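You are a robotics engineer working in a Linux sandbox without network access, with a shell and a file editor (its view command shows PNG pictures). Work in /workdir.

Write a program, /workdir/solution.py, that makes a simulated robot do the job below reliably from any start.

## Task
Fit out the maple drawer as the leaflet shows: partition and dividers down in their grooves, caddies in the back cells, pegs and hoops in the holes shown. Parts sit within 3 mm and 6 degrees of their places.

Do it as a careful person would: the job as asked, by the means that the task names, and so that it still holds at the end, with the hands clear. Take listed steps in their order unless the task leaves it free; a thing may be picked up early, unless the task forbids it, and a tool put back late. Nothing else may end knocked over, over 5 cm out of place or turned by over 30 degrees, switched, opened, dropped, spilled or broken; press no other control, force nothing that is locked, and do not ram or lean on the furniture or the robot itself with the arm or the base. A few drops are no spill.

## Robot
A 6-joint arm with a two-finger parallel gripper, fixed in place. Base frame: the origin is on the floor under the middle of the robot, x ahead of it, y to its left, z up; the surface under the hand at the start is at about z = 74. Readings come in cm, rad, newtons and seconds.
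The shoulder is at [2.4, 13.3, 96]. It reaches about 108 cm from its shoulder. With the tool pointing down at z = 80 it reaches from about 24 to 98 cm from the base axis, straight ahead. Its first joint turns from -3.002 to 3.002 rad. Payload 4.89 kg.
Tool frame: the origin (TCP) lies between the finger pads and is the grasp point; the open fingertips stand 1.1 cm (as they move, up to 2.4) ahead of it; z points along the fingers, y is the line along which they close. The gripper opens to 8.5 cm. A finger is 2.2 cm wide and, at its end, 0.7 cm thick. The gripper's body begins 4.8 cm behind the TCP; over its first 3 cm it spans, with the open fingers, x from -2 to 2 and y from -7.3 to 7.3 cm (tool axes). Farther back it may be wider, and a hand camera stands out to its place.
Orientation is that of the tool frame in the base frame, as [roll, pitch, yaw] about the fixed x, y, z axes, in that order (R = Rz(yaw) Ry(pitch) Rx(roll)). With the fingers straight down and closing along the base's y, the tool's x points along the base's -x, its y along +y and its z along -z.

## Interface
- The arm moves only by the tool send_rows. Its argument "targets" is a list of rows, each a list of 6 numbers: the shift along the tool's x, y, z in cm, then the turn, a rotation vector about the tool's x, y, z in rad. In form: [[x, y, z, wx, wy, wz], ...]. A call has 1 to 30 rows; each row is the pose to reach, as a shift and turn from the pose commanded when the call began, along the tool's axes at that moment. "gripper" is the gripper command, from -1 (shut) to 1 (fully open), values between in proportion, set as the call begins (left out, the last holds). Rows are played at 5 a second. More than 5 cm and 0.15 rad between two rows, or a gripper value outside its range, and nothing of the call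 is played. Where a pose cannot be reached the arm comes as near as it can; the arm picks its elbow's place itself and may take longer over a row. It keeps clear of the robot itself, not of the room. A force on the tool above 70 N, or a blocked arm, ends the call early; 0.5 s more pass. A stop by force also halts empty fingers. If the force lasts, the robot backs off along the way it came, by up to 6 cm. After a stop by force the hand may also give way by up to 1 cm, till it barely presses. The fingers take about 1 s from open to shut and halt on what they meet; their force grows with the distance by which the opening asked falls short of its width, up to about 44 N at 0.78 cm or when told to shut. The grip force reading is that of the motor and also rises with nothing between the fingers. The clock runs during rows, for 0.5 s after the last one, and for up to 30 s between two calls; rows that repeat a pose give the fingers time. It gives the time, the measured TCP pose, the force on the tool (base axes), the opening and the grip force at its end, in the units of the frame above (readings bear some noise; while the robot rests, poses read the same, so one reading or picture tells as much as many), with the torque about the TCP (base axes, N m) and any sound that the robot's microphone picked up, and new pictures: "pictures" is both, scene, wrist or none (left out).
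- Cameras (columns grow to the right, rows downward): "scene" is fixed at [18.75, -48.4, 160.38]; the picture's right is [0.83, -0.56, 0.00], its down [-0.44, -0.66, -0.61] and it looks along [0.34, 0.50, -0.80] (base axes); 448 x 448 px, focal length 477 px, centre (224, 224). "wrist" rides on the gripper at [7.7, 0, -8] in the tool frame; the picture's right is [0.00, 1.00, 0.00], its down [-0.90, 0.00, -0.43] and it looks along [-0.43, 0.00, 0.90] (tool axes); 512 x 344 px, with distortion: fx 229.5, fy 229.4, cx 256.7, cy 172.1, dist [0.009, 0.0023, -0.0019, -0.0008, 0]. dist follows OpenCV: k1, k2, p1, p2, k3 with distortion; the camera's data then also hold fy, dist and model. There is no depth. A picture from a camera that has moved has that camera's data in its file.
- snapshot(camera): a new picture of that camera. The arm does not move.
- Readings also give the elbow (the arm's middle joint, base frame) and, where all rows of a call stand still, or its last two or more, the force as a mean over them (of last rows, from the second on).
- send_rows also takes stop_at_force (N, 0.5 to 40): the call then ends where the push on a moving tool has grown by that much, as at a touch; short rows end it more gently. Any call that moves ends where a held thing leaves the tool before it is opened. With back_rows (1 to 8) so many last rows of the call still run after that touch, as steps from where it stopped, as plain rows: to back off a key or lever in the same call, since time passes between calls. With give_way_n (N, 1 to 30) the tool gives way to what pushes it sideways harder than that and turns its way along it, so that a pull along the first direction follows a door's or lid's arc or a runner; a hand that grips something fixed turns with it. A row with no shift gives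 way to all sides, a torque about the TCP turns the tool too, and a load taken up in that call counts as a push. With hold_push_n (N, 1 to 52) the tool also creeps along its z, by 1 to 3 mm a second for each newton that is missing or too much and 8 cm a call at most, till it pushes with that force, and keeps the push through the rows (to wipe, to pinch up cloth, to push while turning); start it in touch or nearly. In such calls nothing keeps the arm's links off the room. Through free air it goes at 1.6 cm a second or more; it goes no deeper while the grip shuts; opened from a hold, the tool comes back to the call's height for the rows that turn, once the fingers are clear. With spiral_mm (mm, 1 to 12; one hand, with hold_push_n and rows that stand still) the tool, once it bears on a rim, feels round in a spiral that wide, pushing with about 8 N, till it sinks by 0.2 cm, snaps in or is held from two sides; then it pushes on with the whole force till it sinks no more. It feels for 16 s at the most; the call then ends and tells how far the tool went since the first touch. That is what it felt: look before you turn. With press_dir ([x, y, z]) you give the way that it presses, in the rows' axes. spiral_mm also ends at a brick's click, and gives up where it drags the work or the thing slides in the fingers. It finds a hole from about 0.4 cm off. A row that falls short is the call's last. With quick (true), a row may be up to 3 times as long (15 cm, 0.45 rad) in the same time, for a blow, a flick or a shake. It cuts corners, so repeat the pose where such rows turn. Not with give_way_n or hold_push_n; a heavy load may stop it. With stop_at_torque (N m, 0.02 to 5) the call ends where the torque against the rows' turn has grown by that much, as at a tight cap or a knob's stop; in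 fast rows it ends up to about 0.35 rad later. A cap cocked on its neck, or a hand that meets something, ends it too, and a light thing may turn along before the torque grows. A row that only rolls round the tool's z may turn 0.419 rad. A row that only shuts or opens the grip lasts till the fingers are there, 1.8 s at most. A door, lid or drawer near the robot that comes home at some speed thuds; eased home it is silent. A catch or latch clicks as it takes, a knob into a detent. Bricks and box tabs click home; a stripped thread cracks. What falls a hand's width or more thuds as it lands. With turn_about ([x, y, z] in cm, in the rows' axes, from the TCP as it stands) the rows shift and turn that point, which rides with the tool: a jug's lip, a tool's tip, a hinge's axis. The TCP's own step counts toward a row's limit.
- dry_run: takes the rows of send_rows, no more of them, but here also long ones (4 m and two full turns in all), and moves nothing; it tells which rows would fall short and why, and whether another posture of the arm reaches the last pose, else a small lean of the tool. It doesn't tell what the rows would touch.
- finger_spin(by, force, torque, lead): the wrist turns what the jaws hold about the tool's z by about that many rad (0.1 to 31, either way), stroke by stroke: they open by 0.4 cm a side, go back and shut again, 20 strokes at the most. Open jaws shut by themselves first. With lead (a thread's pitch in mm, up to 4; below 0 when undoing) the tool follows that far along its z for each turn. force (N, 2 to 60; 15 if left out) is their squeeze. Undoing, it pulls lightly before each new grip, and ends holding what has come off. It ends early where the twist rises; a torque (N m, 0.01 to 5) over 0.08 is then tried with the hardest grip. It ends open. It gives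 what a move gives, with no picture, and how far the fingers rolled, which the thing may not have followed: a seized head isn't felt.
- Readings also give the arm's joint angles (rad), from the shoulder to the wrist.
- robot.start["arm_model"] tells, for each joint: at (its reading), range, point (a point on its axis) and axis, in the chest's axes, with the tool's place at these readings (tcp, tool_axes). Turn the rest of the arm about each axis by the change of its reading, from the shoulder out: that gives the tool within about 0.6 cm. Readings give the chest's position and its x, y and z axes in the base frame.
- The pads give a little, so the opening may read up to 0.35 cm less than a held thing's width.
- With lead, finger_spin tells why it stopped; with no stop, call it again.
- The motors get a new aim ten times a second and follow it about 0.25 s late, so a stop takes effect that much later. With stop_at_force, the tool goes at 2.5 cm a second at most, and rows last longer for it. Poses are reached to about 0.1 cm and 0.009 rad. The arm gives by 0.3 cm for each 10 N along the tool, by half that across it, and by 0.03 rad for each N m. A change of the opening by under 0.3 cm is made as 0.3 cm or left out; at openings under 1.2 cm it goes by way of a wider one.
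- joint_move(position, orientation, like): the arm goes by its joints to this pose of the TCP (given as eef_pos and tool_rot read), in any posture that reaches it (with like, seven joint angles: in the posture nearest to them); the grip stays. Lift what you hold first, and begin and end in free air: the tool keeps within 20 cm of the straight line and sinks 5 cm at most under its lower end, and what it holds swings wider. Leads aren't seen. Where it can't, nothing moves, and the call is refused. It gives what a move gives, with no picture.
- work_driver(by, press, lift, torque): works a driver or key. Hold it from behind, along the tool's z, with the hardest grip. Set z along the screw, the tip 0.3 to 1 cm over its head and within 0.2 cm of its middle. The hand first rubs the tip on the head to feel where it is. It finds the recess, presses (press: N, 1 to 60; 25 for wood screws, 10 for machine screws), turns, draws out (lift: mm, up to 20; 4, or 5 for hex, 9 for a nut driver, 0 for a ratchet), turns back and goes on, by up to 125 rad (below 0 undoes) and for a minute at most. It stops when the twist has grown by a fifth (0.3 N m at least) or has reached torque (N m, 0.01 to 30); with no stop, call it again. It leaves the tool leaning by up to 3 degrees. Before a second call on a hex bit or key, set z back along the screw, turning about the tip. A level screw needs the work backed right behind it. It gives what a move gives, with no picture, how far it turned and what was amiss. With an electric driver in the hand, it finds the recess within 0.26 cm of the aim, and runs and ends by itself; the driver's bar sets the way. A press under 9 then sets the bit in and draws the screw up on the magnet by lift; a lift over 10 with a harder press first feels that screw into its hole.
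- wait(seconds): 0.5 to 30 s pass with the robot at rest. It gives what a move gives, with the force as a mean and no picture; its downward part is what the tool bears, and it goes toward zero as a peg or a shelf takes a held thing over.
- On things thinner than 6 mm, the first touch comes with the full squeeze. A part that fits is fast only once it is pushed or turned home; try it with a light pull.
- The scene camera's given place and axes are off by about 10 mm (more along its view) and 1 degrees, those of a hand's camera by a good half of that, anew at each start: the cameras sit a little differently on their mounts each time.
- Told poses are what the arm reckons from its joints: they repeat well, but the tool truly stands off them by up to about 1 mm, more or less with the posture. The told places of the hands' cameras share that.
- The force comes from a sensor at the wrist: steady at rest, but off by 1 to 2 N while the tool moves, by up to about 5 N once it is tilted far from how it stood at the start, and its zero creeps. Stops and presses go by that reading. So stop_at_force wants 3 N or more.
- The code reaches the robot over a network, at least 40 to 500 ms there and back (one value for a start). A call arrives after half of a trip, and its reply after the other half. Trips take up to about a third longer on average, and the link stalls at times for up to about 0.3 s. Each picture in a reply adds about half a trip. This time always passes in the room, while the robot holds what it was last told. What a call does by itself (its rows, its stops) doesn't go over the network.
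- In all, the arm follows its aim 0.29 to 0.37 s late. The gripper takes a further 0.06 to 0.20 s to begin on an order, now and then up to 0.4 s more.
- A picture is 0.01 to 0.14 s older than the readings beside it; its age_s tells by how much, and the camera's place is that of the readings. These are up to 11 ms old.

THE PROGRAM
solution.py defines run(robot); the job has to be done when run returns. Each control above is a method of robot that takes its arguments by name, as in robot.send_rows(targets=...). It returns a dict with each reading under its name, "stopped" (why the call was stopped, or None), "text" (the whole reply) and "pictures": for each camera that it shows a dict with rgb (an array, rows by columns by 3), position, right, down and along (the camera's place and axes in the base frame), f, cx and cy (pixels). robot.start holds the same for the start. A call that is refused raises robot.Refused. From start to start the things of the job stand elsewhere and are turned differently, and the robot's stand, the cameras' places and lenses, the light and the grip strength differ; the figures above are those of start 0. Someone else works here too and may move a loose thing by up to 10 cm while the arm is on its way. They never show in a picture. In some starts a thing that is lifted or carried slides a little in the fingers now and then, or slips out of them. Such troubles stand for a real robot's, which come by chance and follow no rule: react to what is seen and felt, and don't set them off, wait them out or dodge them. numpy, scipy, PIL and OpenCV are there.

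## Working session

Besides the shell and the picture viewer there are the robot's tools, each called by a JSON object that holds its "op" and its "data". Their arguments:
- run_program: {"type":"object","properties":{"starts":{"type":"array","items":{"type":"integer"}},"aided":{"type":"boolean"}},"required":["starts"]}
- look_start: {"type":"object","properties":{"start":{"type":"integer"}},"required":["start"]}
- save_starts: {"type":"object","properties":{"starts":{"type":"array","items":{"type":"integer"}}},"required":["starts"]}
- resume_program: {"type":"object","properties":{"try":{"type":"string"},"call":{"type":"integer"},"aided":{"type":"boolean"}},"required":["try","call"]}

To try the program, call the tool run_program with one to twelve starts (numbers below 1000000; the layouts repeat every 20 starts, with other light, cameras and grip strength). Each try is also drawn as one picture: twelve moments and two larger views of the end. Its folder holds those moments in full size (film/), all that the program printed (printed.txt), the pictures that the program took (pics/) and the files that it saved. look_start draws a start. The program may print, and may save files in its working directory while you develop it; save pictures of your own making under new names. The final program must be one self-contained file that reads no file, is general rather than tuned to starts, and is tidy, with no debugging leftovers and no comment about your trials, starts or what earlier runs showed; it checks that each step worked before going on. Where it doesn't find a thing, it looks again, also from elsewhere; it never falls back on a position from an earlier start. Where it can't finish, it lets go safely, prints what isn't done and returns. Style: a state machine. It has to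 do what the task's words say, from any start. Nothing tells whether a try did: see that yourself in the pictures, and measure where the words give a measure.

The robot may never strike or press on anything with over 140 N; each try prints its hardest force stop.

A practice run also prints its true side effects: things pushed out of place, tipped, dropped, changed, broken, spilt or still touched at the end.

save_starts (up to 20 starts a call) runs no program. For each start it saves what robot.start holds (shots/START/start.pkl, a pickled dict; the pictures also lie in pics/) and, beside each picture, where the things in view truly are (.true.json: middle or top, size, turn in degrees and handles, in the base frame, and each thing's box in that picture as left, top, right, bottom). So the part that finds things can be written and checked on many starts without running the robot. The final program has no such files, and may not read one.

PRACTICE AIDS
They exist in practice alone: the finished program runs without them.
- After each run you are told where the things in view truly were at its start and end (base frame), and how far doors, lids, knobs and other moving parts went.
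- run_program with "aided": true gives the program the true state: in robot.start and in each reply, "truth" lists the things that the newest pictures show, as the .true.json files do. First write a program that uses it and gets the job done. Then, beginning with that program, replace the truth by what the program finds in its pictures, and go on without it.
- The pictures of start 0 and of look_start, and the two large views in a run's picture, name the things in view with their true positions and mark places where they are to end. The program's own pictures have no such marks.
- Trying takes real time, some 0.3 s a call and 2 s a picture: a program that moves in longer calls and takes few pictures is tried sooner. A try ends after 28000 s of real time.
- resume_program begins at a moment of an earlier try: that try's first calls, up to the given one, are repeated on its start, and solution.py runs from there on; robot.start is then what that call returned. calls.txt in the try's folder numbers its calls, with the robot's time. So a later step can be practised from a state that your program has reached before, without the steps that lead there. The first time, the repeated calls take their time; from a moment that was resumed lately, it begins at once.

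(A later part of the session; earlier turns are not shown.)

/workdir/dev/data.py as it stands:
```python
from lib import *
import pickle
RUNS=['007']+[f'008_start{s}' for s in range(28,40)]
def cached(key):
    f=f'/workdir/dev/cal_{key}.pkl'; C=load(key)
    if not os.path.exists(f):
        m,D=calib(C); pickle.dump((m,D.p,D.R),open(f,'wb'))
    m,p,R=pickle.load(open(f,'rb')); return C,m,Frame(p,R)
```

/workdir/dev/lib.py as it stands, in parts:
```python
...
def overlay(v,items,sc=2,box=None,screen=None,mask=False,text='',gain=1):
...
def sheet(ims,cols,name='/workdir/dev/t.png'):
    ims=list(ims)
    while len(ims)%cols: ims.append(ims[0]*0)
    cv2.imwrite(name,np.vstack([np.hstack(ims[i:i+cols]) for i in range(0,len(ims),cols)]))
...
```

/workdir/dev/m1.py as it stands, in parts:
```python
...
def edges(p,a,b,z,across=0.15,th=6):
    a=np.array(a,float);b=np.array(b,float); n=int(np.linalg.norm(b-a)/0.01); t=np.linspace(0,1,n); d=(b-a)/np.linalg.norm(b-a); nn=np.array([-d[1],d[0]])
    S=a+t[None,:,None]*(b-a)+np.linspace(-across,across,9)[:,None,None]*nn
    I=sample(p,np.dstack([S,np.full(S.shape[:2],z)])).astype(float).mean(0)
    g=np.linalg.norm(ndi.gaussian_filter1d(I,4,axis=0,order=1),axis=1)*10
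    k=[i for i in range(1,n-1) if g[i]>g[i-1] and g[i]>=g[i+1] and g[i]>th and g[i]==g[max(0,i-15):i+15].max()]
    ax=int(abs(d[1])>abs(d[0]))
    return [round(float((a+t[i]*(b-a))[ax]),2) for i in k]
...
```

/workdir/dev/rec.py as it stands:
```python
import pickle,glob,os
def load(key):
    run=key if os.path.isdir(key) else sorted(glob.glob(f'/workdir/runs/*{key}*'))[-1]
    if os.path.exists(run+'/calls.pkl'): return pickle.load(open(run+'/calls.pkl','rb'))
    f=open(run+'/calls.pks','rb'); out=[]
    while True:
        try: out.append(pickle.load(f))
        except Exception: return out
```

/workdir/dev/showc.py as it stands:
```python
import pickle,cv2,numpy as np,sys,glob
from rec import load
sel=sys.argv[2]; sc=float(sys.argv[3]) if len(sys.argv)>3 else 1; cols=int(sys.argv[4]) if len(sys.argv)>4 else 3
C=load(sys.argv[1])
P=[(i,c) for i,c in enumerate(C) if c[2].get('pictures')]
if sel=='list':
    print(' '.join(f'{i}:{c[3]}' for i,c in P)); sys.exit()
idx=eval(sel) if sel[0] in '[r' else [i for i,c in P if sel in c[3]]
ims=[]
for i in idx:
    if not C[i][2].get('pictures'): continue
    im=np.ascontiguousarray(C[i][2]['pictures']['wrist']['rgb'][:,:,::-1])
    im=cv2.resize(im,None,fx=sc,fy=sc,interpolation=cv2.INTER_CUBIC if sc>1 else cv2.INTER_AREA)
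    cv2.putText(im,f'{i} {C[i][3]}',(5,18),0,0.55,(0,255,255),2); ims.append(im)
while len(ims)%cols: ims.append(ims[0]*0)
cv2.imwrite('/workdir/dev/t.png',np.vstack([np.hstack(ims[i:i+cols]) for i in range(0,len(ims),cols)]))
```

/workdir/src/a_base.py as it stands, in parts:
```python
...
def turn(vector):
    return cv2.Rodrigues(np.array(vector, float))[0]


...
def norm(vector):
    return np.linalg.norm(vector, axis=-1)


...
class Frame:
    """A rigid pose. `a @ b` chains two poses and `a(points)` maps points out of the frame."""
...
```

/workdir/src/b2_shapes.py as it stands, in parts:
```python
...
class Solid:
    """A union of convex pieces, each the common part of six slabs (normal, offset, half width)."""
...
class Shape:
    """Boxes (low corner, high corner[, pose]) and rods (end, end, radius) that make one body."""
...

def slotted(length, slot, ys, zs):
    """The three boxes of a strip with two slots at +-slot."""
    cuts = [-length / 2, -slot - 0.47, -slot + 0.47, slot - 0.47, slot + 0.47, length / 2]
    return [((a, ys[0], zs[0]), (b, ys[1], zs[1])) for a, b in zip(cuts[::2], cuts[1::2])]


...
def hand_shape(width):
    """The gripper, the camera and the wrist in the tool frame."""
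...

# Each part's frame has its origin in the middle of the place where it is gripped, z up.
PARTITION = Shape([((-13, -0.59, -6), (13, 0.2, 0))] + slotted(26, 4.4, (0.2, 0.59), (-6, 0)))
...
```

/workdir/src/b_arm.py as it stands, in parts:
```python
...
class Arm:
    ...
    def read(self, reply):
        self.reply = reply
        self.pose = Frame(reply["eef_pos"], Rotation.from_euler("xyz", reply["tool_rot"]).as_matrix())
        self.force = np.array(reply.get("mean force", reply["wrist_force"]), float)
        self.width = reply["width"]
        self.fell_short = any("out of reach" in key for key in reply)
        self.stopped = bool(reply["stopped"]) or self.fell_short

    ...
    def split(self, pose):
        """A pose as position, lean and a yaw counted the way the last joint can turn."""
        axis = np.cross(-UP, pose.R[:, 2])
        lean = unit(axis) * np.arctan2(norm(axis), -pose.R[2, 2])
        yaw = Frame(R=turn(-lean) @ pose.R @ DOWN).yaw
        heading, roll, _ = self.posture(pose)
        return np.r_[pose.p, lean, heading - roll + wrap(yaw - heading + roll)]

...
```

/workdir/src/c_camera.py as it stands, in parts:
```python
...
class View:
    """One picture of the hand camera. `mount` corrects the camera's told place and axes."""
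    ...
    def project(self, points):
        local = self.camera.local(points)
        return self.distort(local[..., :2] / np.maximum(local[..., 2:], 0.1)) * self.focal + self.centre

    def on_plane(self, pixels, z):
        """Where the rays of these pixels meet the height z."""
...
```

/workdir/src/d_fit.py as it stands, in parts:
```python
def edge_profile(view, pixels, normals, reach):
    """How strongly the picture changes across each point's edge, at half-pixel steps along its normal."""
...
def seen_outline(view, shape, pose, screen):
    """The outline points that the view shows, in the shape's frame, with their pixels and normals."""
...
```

View /workdir/dev/t.png

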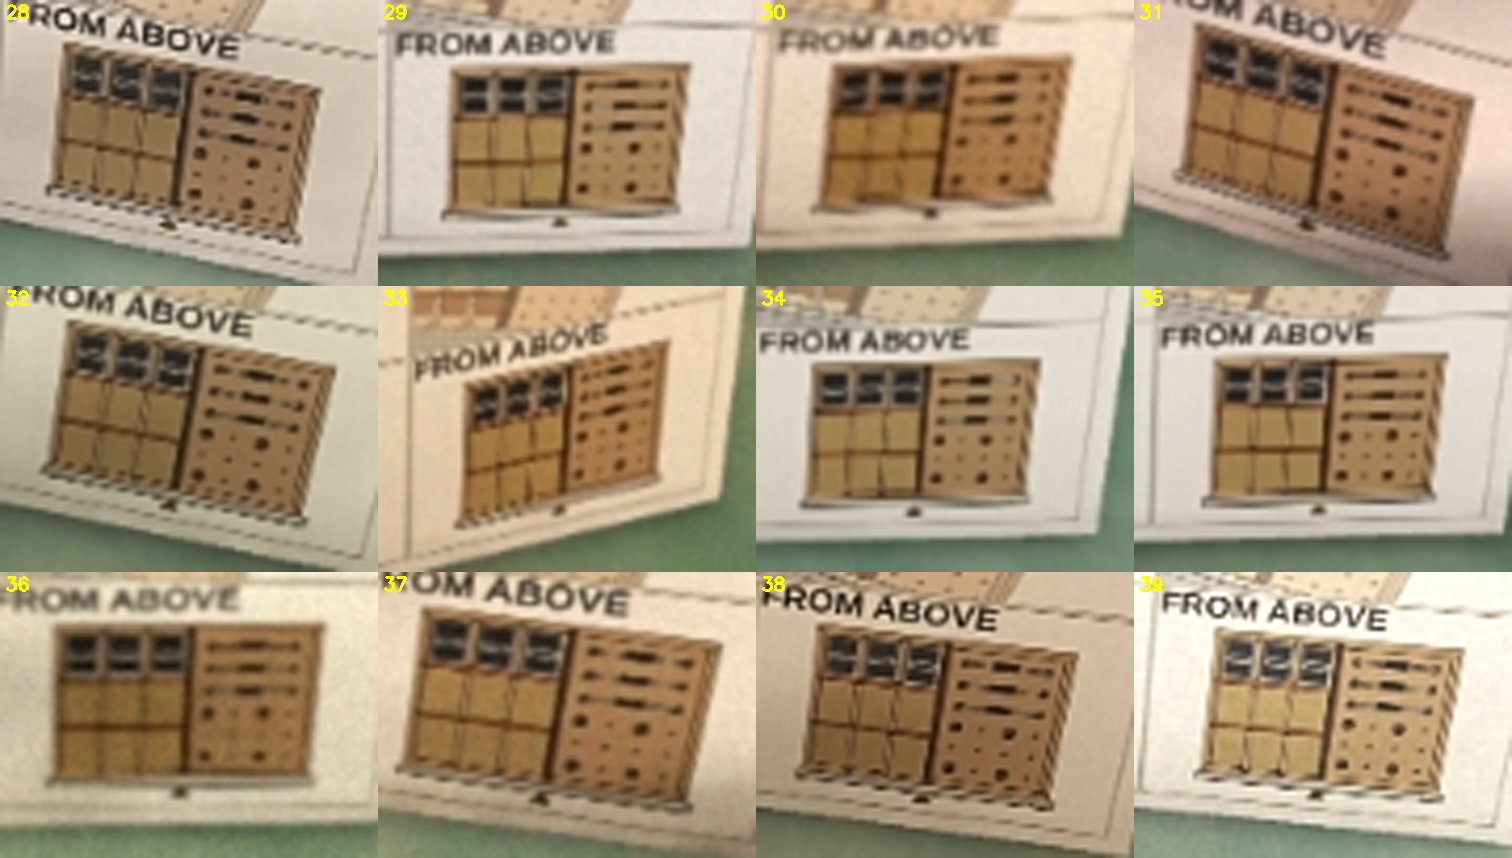

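```bash
cd /workdir; python dev/showc.py 008_start35 list | tr ' ' '\n' | awk '{printf "%s ",$0}'; echo; for s in 29 31 35 36; do echo == $s; grep -E "^(partition|long|cross|caddy|hoop|peg)|down|spiral" runs/008_start$s/log.txt | cut -c1-70 | awk '{ if ($1=="down"||$1=="spiral"||$1=="down2") printf " %s %s %s %s %s;",$1,$2,$3,$4,$5; else printf "\n%s",$1}'; done
```

```text
0: 1:survey 2:calib 3:calib 4:calib 5:calib 6:calib 7:leaflet 8:rack 9:partition:look 14:partition:pick 15:partition:lift 16:partition:carry 20:partition:insert 22:partition:leave 23:long:look 27:long:pick 28:long:lift 29:long:carry 33:long:insert 35:long:leave 36:long:look 40:long:pick 41:long:lift 42:long:carry 46:long:insert 48:long:leave 49:cross:look 53:cross:pick 54:cross:lift 55:cross:carry 59:cross:insert 61:cross:leave 62:cross:look 67:cross:pick 68:cross:lift 69:cross:carry 73:cross:insert 75:cross:leave 76:drawer 78:loose 79:loose 80:caddy:look 85:caddy:pick 86:caddy:lift 87:caddy:carry 91:caddy:insert 93:caddy:leave 94:caddy:look 100:caddy:pick 101:caddy:lift 102:caddy:carry 106:caddy:insert 108:caddy:leave 109:caddy:look 114:caddy:pick 115:caddy:lift 116:caddy:carry 120:caddy:insert 122:caddy:leave 123:drawer 125:loose 126:loose 127:hoop:look 132:hoop:pick 133:hoop:lift 135:hoop:carry 137:hoop:insert 139:hoop:leave 141:hoop:look 146:hoop:pick 147:hoop:lift 149:hoop:carry 153:hoop:insert 154:hoop:insert 156:hoop:leave 158:hoop:look 162:hoop:pick 163:hoop:lift 165:hoop:carry 169:hoop:insert 171:hoop:leave 172:drawer 174:loose 175:loose 176:peg:look 181:peg:pick 182:peg:lift 183:peg:carry 187:peg:insert 188:peg:insert 190:peg:leave 191:peg:look 195:peg:pick 196:peg:lift 197:peg:carry 201:peg:insert 203:peg:leave 204:peg:look 209:peg:pick 210:peg:lift 211:peg:carry 215:peg:insert 217:peg:leave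 218:end 
== 29

partition down [0.03 0. 0.08] stopped; down held [0.04 0.06 2.99];
long down [ 0.06 -0.02 0.09]; down held [0.11 0.01 2.77];
long down [ 0. -0.02 0.09]; down held [-0.11 -0.01 2.72];
cross down [ 0.05 -0.01 0.1; down held [-1.37 -0.04 2.77];
cross down [0.04 0.07 0.09] stopped; down held [-1.31 0.03 2.75];
caddy down [-0.03 0.03 0.12] stopped; down held [-0.01 -0.02 4.16];
caddy down [-0. 0. 0.09] stopped; down held [ 0. -0.01;
caddy down [ 0.11 -0.02 0.1; down held [ 0. -0.07;
hoop down [-0.01 -0.02 0.87] stopped; down held [-0.03 -0. 4.65]; spiral [-0. -0.23 0.03] stopped;
hoop down [-0.01 -0.04 0.03] stopped; down held [0. 0.06 4.7;
hoop down [-0.04 -0.01 -0.01] stopped; down held [0. 0.01 4.8;
peg down [-0.04 0.03 0.84] stopped; down held [-0.17 0.03 4.2; spiral [-0.13 0.07 -0.2 ];
peg down [-0.02 0.06 -0.03] stopped; down held [0.03 0.05 4.01];
peg
peg down [-0.01 0.03 -0.05] stopped; down held [-0.05 -0.01 3.98];== 31

partition down [ 0. -0.04 0.04]; down held [0.07 0.03 2.96];
long down [ 0.02 -0.03 0.05]; down held [0.08 0.03 2.83];
long down [ 0.03 -0.05 0.06]; down held [0.01 0.03 2.79];
cross down [0.04 0.01 6.01] stopped; down held [-1.22 -0.06 2.74]; spiral [-0.04 0.02 -0.08] stopped;
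cross down [-0.05 0.03 2.82] stopped; down held [-1.24 -0.08 2.76]; spiral [-0.1 -0.11 -0.09] stopped;
caddy down [-0.02 0.05 0.05] stopped; down held [-0.08 -0. 4.15];
caddy down [0.06 0. 0.08] stopped; down held [0.08 0. 4.16];
caddy down [ 0.03 -0.03 0.09]; down held [0.02 0.07 4.14];
hoop down [ 0.01 0.04 -0.02]; down held [ 0.16 -0.09;
hoop down [-0.03 0.02 0.9 ]; down held [ 0.07 -0.05; spiral [-0.18 0.03 -0.34] F;
hoop down [ 0.03 0.01 -0.02]; down held [ 0.05 -0.;
peg down [ 0.09 -0.02 -0.03]; down held [ 0.06 -0.11;
peg down [ 0.07 -0. -0.07]; down held [ 0.06 -0.01;
peg down [-0.07 -0.03 -0.04] stopped; down held [ 0.06 -0.01;
peg== 35

partition down [ 0.02 -0.03 0.02]; down held [0.02 0.02 3.;
long down [0.01 0.03 0.02] stopped; down held [ 0.05 -0.03;
long down [ 0.01 -0.03 0.13]; down held [ 0.04 -0.04;
cross down [ 0.02 -0.02 0.01]; down held [-1.32 -0.02 2.96];
cross down [-0.05 -0.02 0.02] stopped; down held [-1.22 0.03 2.81];
caddy down [0.06 0.01 0.03] stopped; down held [-0.02 0.01 4.13];
caddy down [0.04 0.02 0. ]; down held [ 0.06 -0.04;
caddy down [-0.01 0.01 0.03] stopped; down held [ 0.03 -0.03;
hoop down [ 0.04 0.02 -0.06]; down held [0.07 0.05 4.74];
hoop down [-0.08 0.04 0.89] stopped; down held [0.1 0.01 4.68]; spiral [ 0.01 0.03 -0.07];
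hoop down [ 0.08 -0.01 -0.03]; down held [0.01 0.03 4.7;
peg down [ 0.05 -0.03 0.76]; down held [-0. 0.01 4.02]; spiral [-0.01 0.02 -0.1 ];
peg down [ 0.01 -0.03 -0.09]; down held [-0.06 0. 3.94];
peg
peg down [ 0.09 -0.03 -0.09]; down held [-0.04 -0. 3.97];== 36

partition down [0.02 0. 0.05] stopped; down held [0.11 0.02 2.99];
long down [-0.01 0.03 0.04] stopped; down held [-0.01 -0.03 2.79];
long down [0.02 0.03 0.08] stopped; down held [ 0.02 -0.07;
cross
cross down [ 0.05 -0.01 0.07]; down held [-1.26 -0.03 2.81];
caddy down [-0.04 -0.03 0.05] stopped; down held [-0.01 0.07 4.14];
caddy down [0.06 0.02 0.05] stopped; down held [0.09 0.04 4.11];
caddy down [0.07 0.02 0.48] stopped; down held [-0.02 -0.03 4.42]; spiral [0.28 0.12 0.36] F; down2 [0.23 0.09 0.3 ];
hoop down [ 0.02 0. -0.01]; down held [0.07 0.06 4.69];
hoop down [-0.07 -0.02 0.98] stopped; down held [0.08 0. 4.76]; spiral [-0.25 0.16 -0.33] F;
hoop down [0.01 0.02 0.56] stopped; down held [ 0.01 -0.04; spiral [-0.01 0.07 0.21] F;
peg down [ 0.07 0.02 -0.08]; down held [ 0.1 -0.01;
peg down [0. 0.02 0.86] stopped; down held [0.08 0.01 4.15]; spiral [ 0.16 0.13 -0.39];
peg down [ 0.08 -0.02 -0.06]; down held [-0.08 -0.03 4.02];
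peg down [ 0.03 -0. 0.93]; down held [ 0.05 -0.09; spiral [ 0.05 0.07 -0.31];
```

```bash
cd /workdir; python dev/showc.py 008_start35 "[8,62,68,218,127,163]" 1.5 2
```

```text
(no output)
```

View /workdir/dev/t.png

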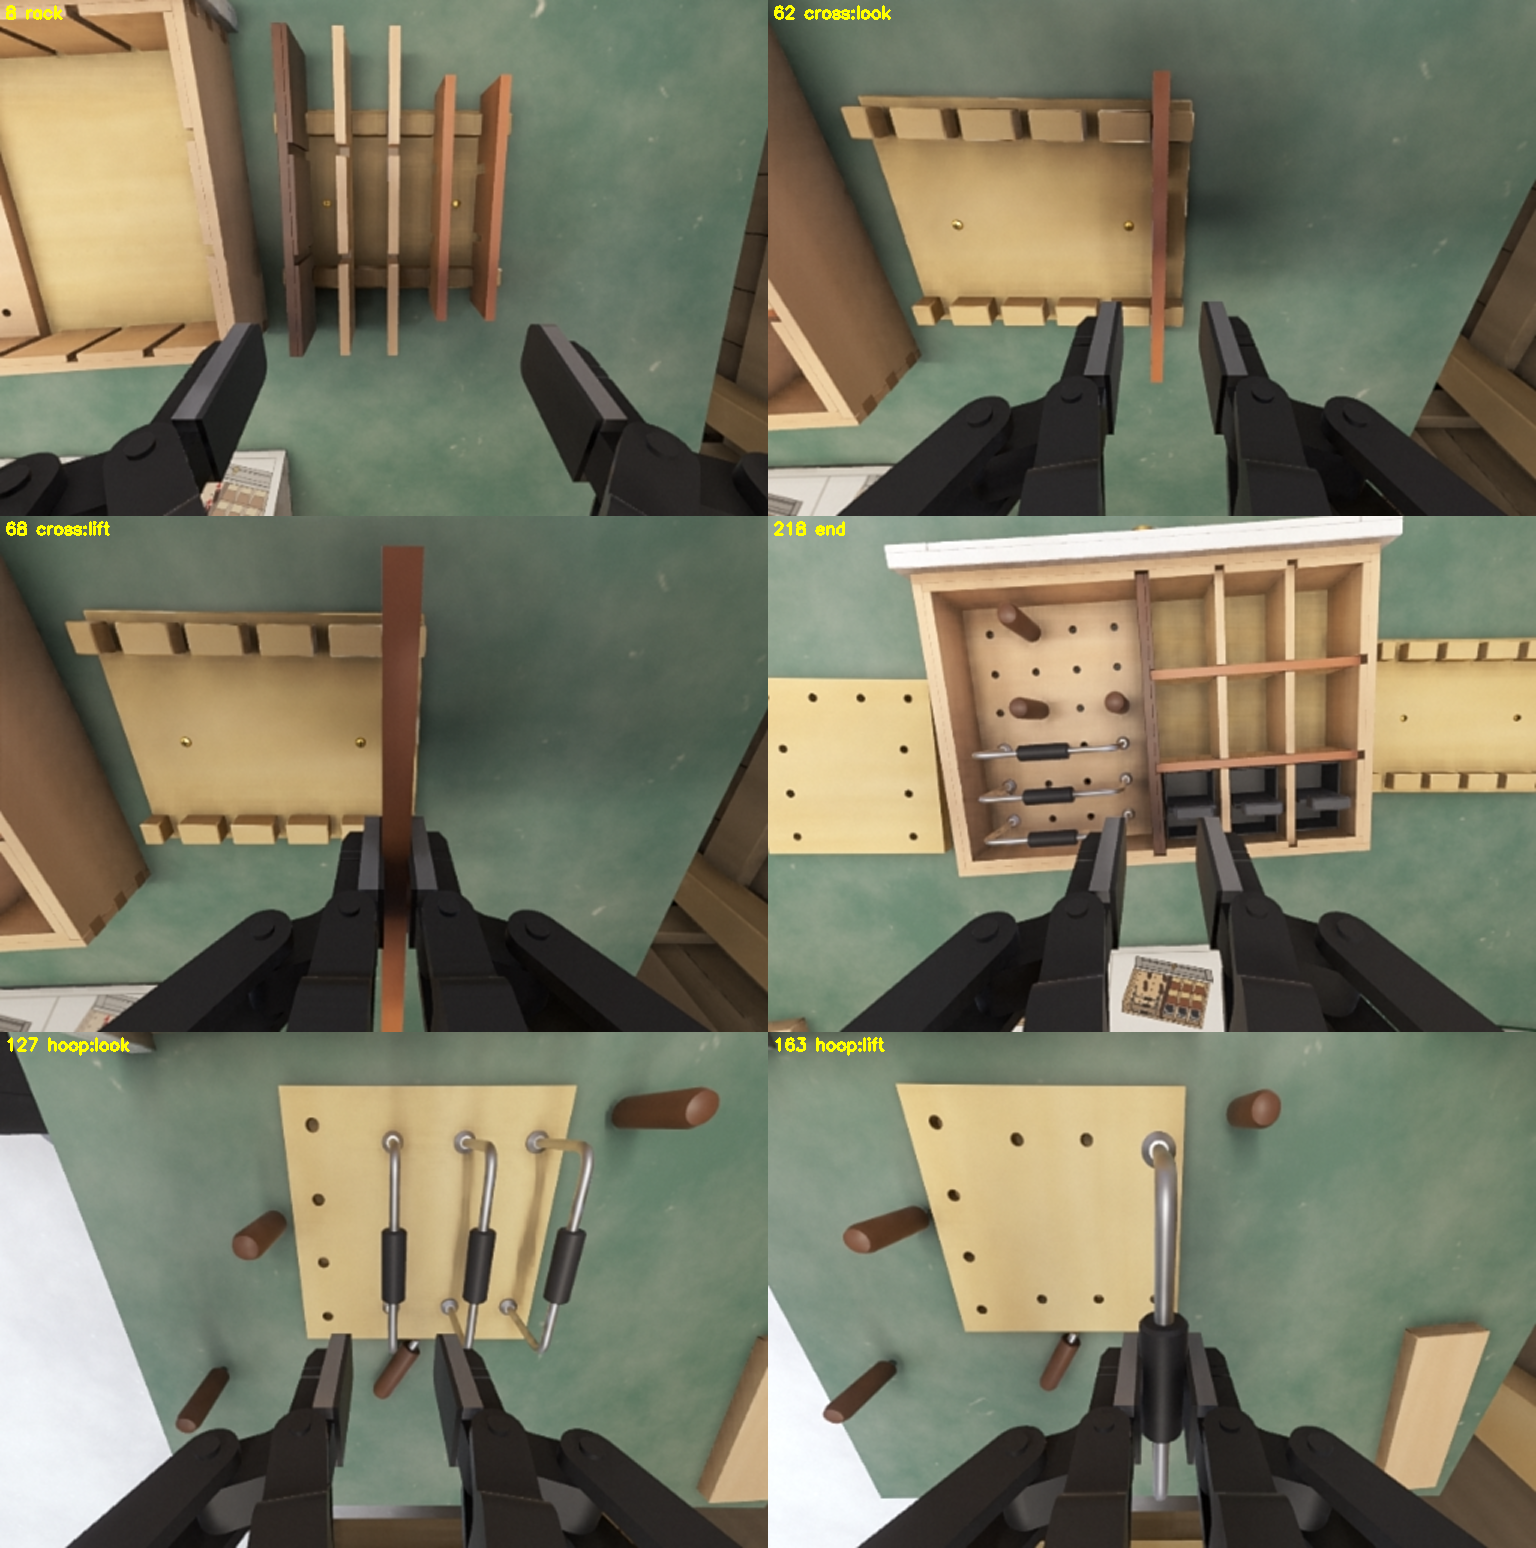

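```bash
cd /workdir; cat > dev/g1.py <<'E'
from data import *
C,m,D=cached('008_start35')
T=C[1][2]['truth']; P=[t for t in T if 'partition' in t['name']][0]['centre']; print(P, D.p, D.yaw)
v=View(C[68][2],m); v2=View(C[62][2],m); v3=View(C[163][2],m); v4=View(C[127][2],m)
def px(x,y,ox=0,oy=0): return ((np.array([x-ox,y-oy])+.5)/1.5-.5)
for z in (76.3,76.8,77.3,77.8):
    print(z,[ (v.on_plane(px(*q,0,516),z)-P)[:2] for q in [(67,622),(72,655),(116,622),(120,654),(168,623),(141,820),(143,842),(181,820),(182,842),(220,842)]])
print([ (v.on_plane(px(*q,0,516),74.8)-P)[:2] for q in [(84,610),(424,616),(150,812)]])
print('board',[ (v3.on_plane(px(*q,768,1032),75.5)-P)[:2] for q in [(896,1084),(1186,1087),(965,1331),(935,1122),(953,1195),(968,1256),(981,1309),(1017,1139),(1086,1139),(1041,1299),(1098,1299)]])
print([t['centre'] for t in T if 'hoop' in t['name']])
E
python dev/g1.py
```

```text
[62.5, 46.1, 77.8] [63.54 10.17 76.28] 0.06781526352087319
76.3 [array([-7.88, -1.89]), array([-6.08, -2.32]), array([-7.93,  0.89]), array([-6.18,  0.54]), array([-7.93,  3.86]), array([ 5.67, -1.78]), array([ 7.69, -2.23]), array([5.66, 1.19]), array([7.69, 0.76]), array([7.68, 3.69])]
76.8 [array([-7.9 , -1.48]), array([-6.14, -1.89]), array([-7.95,  1.24]), array([-6.24,  0.9 ]), array([-7.94,  4.14]), array([ 5.34, -1.37]), array([ 7.32, -1.8 ]), array([5.33, 1.53]), array([7.31, 1.12]), array([7.31, 3.98])]
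77.3 [array([-7.92, -1.06]), array([-6.2 , -1.47]), array([-7.97,  1.59]), array([-6.29,  1.25]), array([-7.96,  4.42]), array([ 5.01, -0.96]), array([ 6.95, -1.38]), array([5.  , 1.88]), array([6.94, 1.47]), array([6.94, 4.27])]
77.8 [array([-7.94, -0.65]), array([-6.26, -1.05]), array([-7.99,  1.95]), array([-6.35,  1.61]), array([-7.98,  4.71]), array([ 4.69, -0.54]), array([ 6.57, -0.96]), array([4.68, 2.22]), array([6.57, 1.82]), array([6.56, 4.56])]
[array([-8.51, -1.85]), array([-8.41, 18.91]), array([ 5.89, -2.09])]
board [array([ -4.03, -50.32]), array([ 15.54, -50.3 ]), array([ -4.06, -69.91]), array([ -2.07, -52.57]), array([ -2.09, -57.59]), array([ -2.1 , -62.55]), array([ -2.1 , -67.58]), array([  3.48, -53.61]), array([  8.45, -53.57]), array([  3.39, -66.56]), array([  8.44, -66.56])]
[[66.0, -14.0, 79.1], [71.0, -14.0, 79.1], [76.0, -14.0, 79.1]]
```

```bash
cd /workdir; cat > dev/g2.py <<'E'
from data import *
C,m,D=cached('008_start35')
ims=[]
for i,box in ((68,(30,50,200,180)),(60,None),(61,(330,0,182,180)),(218,(330,50,182,180)),(49,(130,20,200,180)),(76,(312,60,200,180))):
    if not C[i][2].get('pictures') or not box: continue
    v=View(C[i][2],m); ims.append(overlay(v,[],4,(box[0],box[1],190,180),text=str(i)))
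sheet(ims[:4],2)
E
python dev/g2.py
```

```text
(no output)
```

View /workdir/dev/t.png

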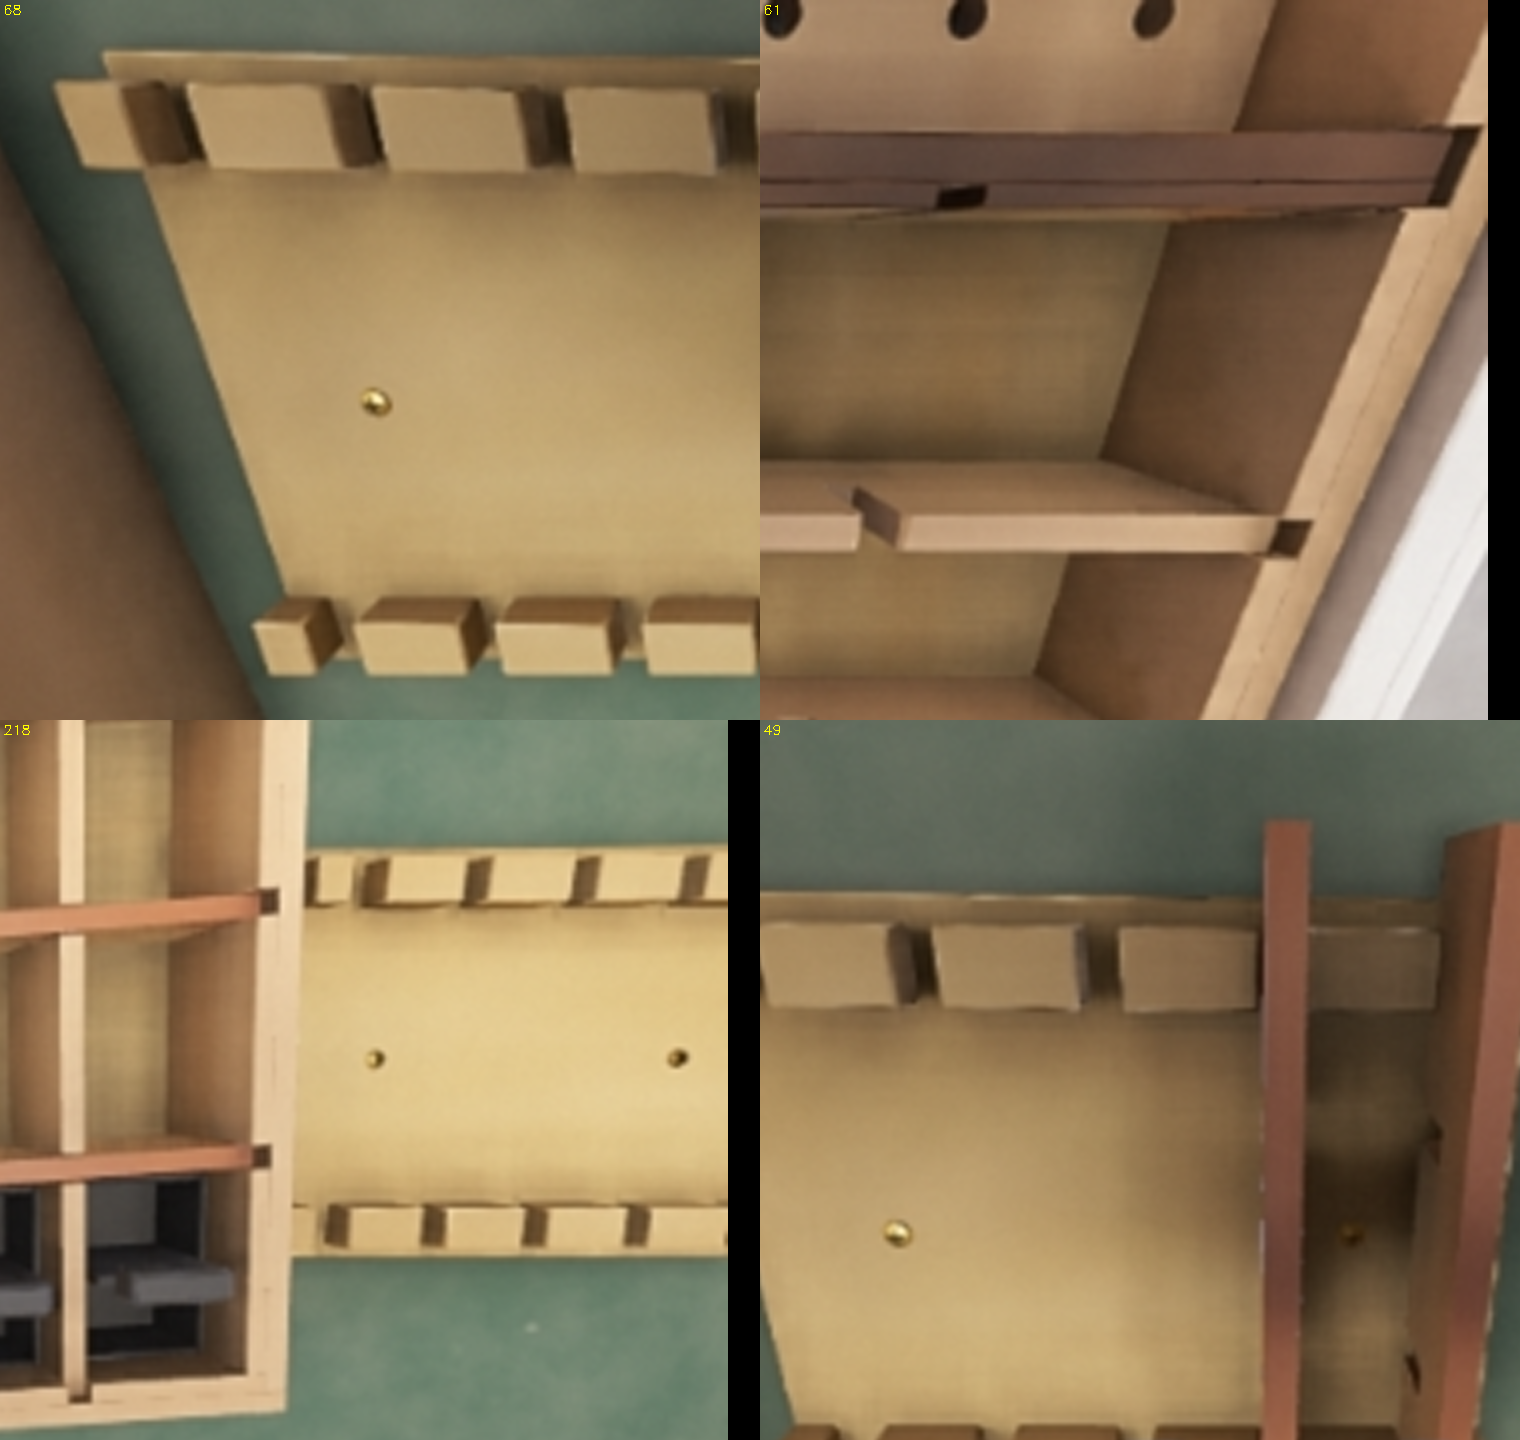

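```bash
cd /workdir; cat > dev/g3.py <<'E'
from data import *
def combed(cuts, box): return [box(a,b) for a,b in zip(cuts[::2],cuts[1::2])]
def drawer(p):
    ix,gx,ox,y0,y1,gy,oy0,oy1,top,fl,g0,g1,g2,h0,h1,cx,fx,fh,ft,pb,oxf=p
    ys=[y0,g0-h0,g0+h0,g1-h1,g1+h1,g2-h1,g2+h1,y1]
    B=[((-gx,y0,-2.2),(gx,gy,fl)),((-ix,y0,fl),(ix,pb,0)),((-oxf,oy0,-2.2),(ox,y0,top)),((-oxf,gy,-2.2),(ox,oy1,top)),((-fx,10.05-fh,-2.2),(-oxf,10.05+fh,ft))]
    for s in (-1,1):
        B+=[((s*gx,y0,-2.2),(ox if s>0 else -oxf,gy,top))]+combed(ys,lambda a,b:((s*ix,a,fl),(s*gx,b,top)))
    B+=combed([-gx,-cx-h1,-cx+h1,cx-h1,cx+h1,gx],lambda a,b:((a,y1,fl),(b,gy,top)))
    return Shape(B,gap=0.8)
names='ix gx ox y0 y1 gy oy0 oy1 top fl g0 g1 g2 h0 h1 cx fx fh ft pb oxf'.split()
p=np.array([12.5,13.2,14,-8.95,29.05,29.75,-10.45,30.55,5.1,-1,9.65,16.49,22.9,.675,.475,4.4,15.9,21.5,6.4,8.95,14])
VS=[]
for r in RUNS:
    C,m,D=cached(r)
    idx=[i for i,c in enumerate(C) if c[2].get('pictures') and c[3] in('calib','rack','partition:look')]
    for i in idx:
        v=View(C[i][2],m); VS.append((v,D))
    del C
def boxes_slope(p):
    # numeric slope of each edge point by parameter, matching points by nearest neighbour
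    S=drawer(p); from scipy.spatial import cKDTree
    out=[]
    for k in range(len(p)):
        q=p.copy(); q[k]+=0.004; S2=drawer(q)
        key=lambda s:np.c_[s.edges[0],3*abs(s.edges[1])]
        d,j=cKDTree(key(S2)).query(key(S)); e=(S2.edges[0][j]-S.edges[0])/0.004
        e-=S.edges[1]*(e*S.edges[1]).sum(1)[:,None]; e[d>0.5]=0; e[norm(e)>1.6]=0
        out.append(e)
    return S,np.stack(out,-1),cKDTree(S.edges[0])
for it,reach in enumerate((4,2.5,2,1.5)):
    S,J,tree=boxes_slope(p); A=[];b=[];w=[]
    for v,D in VS:
        pts,px,nr=seen_outline(v,S,D,Solid())
        steps,cr,st=edge_profile(v,px,nr,reach+.5)
        bf,he,af=cr[:,:-2],cr[:,1:-1],cr[:,2:]
        me=np.sqrt(st[:,1:-1])*((he>bf)&(he>=af))*np.exp(-.7*(steps[1:-1]/reach)**2); best=np.arange(len(pts)),me.argmax(1)
        off=steps[1:-1][best[1]]+.25*np.clip((bf-af)[best]/np.minimum((bf-2*he+af)[best],-1e-6),-1,1)
        g=np.stack([((v.project(D(pts+s))-px)*nr).sum(1)/1e-3 for s in 1e-3*np.eye(3)],1)
        A.append(np.einsum('ni,nik->nk',g,J[tree.query(pts)[1]])); b.append(off); w.append(np.minimum(me[best]**2/.06,1))
    A,b,w=map(np.concatenate,(A,b,w)); s=np.zeros(len(p))
    for sc in (2,1,.6,.5,.5):
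        t=w/(1+((b-A@s)/sc)**2)**2; s=np.linalg.solve((A.T*t)@A+np.eye(len(p)),(A.T*t)@b)
    p=p+s; print(' '.join(f'{n}={x:.3f}' for n,x in zip(names,p)), np.median(abs(b)))
print(np.mean([D.p[2] for v,D in VS]),np.std([D.p[2] for v,D in VS]))
S=drawer(p)
sheet([overlay(VS[i][0],[(S,VS[i][1])],1.5) for i in (4,6,9,20)],2)
E
time python dev/g3.py
```

```text
ix=12.516 gx=13.214 ox=14.020 y0=-8.962 y1=29.074 gy=29.747 oy0=-10.447 oy1=30.538 top=5.069 fl=-1.000 g0=9.644 g1=16.503 g2=22.906 h0=0.634 h1=0.436 cx=4.389 fx=15.821 fh=21.435 ft=6.223 pb=8.976 oxf=14.008 0.33484910667005735
ix=12.516 gx=13.214 ox=14.020 y0=-8.963 y1=29.076 gy=29.754 oy0=-10.447 oy1=30.538 top=5.068 fl=-1.000 g0=9.645 g1=16.503 g2=22.906 h0=0.634 h1=0.435 cx=4.390 fx=15.823 fh=21.434 ft=6.210 pb=8.976 oxf=14.016 0.24294842204205563
ix=12.516 gx=13.214 ox=14.020 y0=-8.963 y1=29.076 gy=29.758 oy0=-10.447 oy1=30.538 top=5.068 fl=-1.000 g0=9.644 g1=16.503 g2=22.905 h0=0.634 h1=0.435 cx=4.390 fx=15.825 fh=21.434 ft=6.208 pb=8.976 oxf=14.017 0.242923841439534
ix=12.516 gx=13.214 ox=14.020 y0=-8.963 y1=29.076 gy=29.756 oy0=-10.447 oy1=30.538 top=5.068 fl=-1.000 g0=9.645 g1=16.503 g2=22.905 h0=0.634 h1=0.435 cx=4.390 fx=15.825 fh=21.434 ft=6.208 pb=8.976 oxf=14.017 0.24277919170615653
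76.2268153373169 0.033522994306189144
real	0m5.961s
user	0m4.906s
sys	0m1.647s
```

View /workdir/dev/t.png

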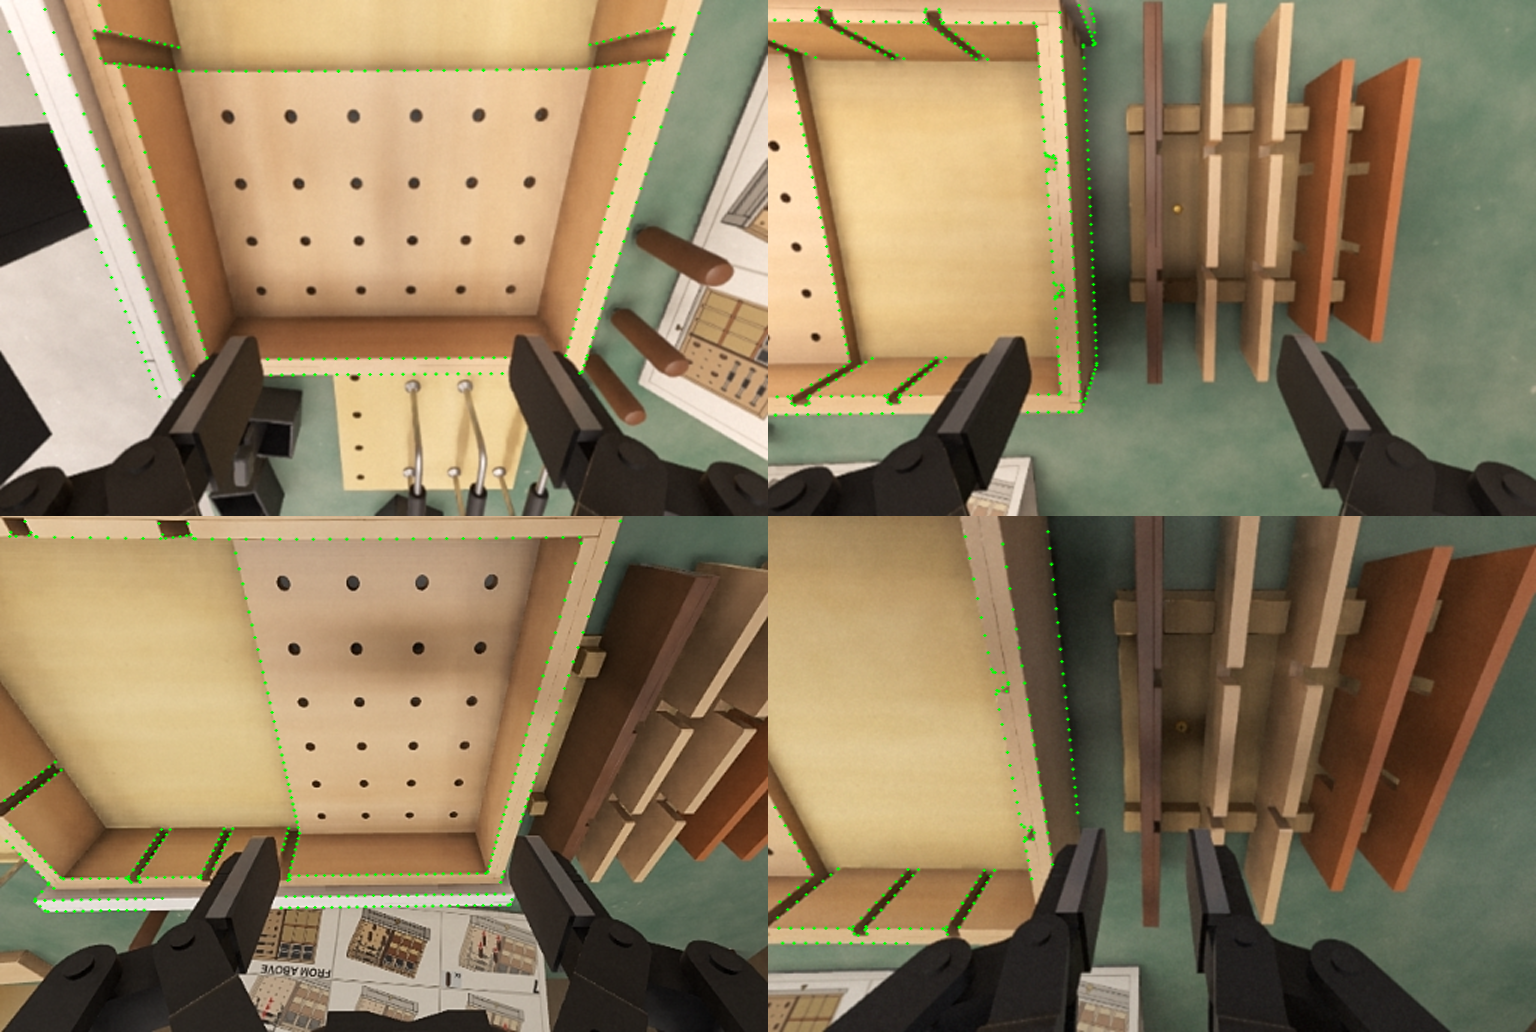

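```bash
cd /workdir; python - <<'E'
import re
s=open('src/b2_shapes.py').read()
s=s.replace('''def slotted(length, slot, ys, zs):
    """The three boxes of a strip with two slots at +-slot."""
    cuts = [-length / 2, -slot - 0.47, -slot + 0.47, slot - 0.47, slot + 0.47, length / 2]
    return [((a, ys[0], zs[0]), (b, ys[1], zs[1])) for a, b in zip(cuts[::2], cuts[1::2])]
''','''def blocks(xs, ys, zs):
    """Boxes for all combinations of the spans (from, to, from, to, ...) along the three axes."""
    spans = [list(zip(cuts[::2], cuts[1::2])) for cuts in (xs, ys, zs)]
    return [tuple(zip(*box)) for box in itertools.product(*spans)]


def mirrored(*cuts):
    return [-cut for cut in cuts[::-1]] + list(cuts)
''')
i=s.index("# Each part's frame")
s=s[:i]+'''# Each part's frame has its origin in the middle of its top or handle, z up.
PARTITION = Shape(blocks(mirrored(13), (-0.59, 0.2), (-6, 0)) + blocks(mirrored(3.93, 4.87, 13), (0.2, 0.59), (-6, 0)))
LONG_DIVIDER = Shape(blocks(mirrored(13), mirrored(0.4), (-5.6, -2.8))
                     + blocks(mirrored(3.93, 4.87, 13), mirrored(0.4), (-2.8, 0)))
CROSS_DIVIDER = Shape(blocks(mirrored(9.8), mirrored(0.4), (-2.8, 0))
                      + blocks(mirrored(2.73, 3.67, 9.8), mirrored(0.4), (-5.6, -2.8)))
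CADDY = Shape(blocks(mirrored(2.63), mirrored(3.38, 3.63), (-7.4, -3.6))
              + blocks(mirrored(2.38, 2.63), mirrored(3.63), (-7.4, -3.6))
              + blocks(mirrored(2.63), mirrored(3.63), (-7.4, -7.1))
              + blocks(mirrored(2.35), mirrored(0.2), (-7.2, -1.75))
              + blocks(mirrored(1.7), mirrored(0.53), (-1.75, -0.05)), gap=0.35)
HOOP = Shape(rods=[((-2.2, 0, 0), (2.2, 0, 0), 0.73)] + [
    ((s * a[0], 0, a[1]), (s * b[0], 0, b[1]), radius) for s in (-1, 1) for a, b, radius in (
        ((2.2, 0), (5.2, 0), 0.3), ((5.2, 0), (6.08, -0.37), 0.3), ((6.08, -0.37), (6.45, -1.25), 0.3),
        ((6.45, -1.25), (6.45, -6.97), 0.3), ((6.45, -6.97), (6.45, -7.22), 0.76),
        ((6.45, -7.22), (6.45, -8.12), 0.3))], gap=0.35)
PEG = Shape(rods=[((0, 0, -0.42), (0, 0, -6.56), 0.98), ((0, 0, -6.56), (0, 0, -7.5), 0.3)], gap=0.3)

DRAWER = Shape(blocks(mirrored(13.21), (-8.96, 29.75), (-2.2, -1)) + blocks(mirrored(12.51), (-8.96, 8.98), (-1, 0))
               + blocks(mirrored(14.01), (-10.45, -8.96, 29.75, 30.54), (-2.2, 5.08))
               + blocks(mirrored(13.21, 14.01), (-8.96, 29.75), (-2.2, 5.08))
               + blocks(mirrored(12.51, 13.21), (-8.96, 9.01, 10.28, 16.06, 16.94, 22.46, 23.34, 29.07), (-1, 5.08))
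               + blocks(mirrored(3.96, 4.83, 13.21), (29.07, 29.75), (-1, 5.08))
               + blocks((-15.82, -14.01), (-11.39, 31.49), (-2.2, 6.22)), gap=0.8)
HOLES = np.array([(4.0 * (row - 2.5), 4.3 * (column - 1.5), 0) for row in range(6) for column in range(4)])
RACK = Shape(blocks(mirrored(8.5), mirrored(10.4), (0, 0.8))
             + blocks(mirrored(6.1, 7.9), mirrored(0.57, 3.63, 4.77, 7.83, 8.97, 10.4)[1:], (0.8, 2.3)), gap=0.8)
HOOP_BOARD = Shape(blocks(mirrored(9.8), mirrored(9.8), (0, 1.5)), gap=0.8)
LEAFLET = Shape([((0, -21, 0), (0.2, 21, 30.3), Frame(R=turn([0, np.pi / 6, 0])))], gap=1.5)
'''
s=s.replace("mirrored(0.57, 3.63, 4.77, 7.83, 8.97, 10.4)[1:]","mirrored(0.57, 3.63, 4.77, 7.83, 8.97, 10.4)")
open('src/b2_shapes.py','w').write(s)
E
python - <<'E'
import sys; sys.path.insert(0,'/workdir/dev')
from lib import *
print(mirrored(0.57, 3.63, 4.77, 7.83, 8.97, 10.4), mirrored(3.93, 4.87, 13))
for s in (PARTITION,LONG_DIVIDER,CROSS_DIVIDER,CADDY,HOOP,PEG,DRAWER,RACK,HOOP_BOARD,LEAFLET,hand_shape(3.0)): print(len(s.solid.slabs),len(s.edges[0]),len(s.skin))
E
```

```text
[-10.4, -8.97, -7.83, -4.77, -3.63, -0.57, 0.57, 3.63, 4.77, 7.83, 8.97, 10.4] [-13, -4.87, -3.93, 3.93, 4.87, 13]
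4 386 316
4 374 284
4 314 248
7 526 376
13 120 236
2 40 88
18 880 2000
13 516 612
1 220 156
1 208 260
14 224 674
```

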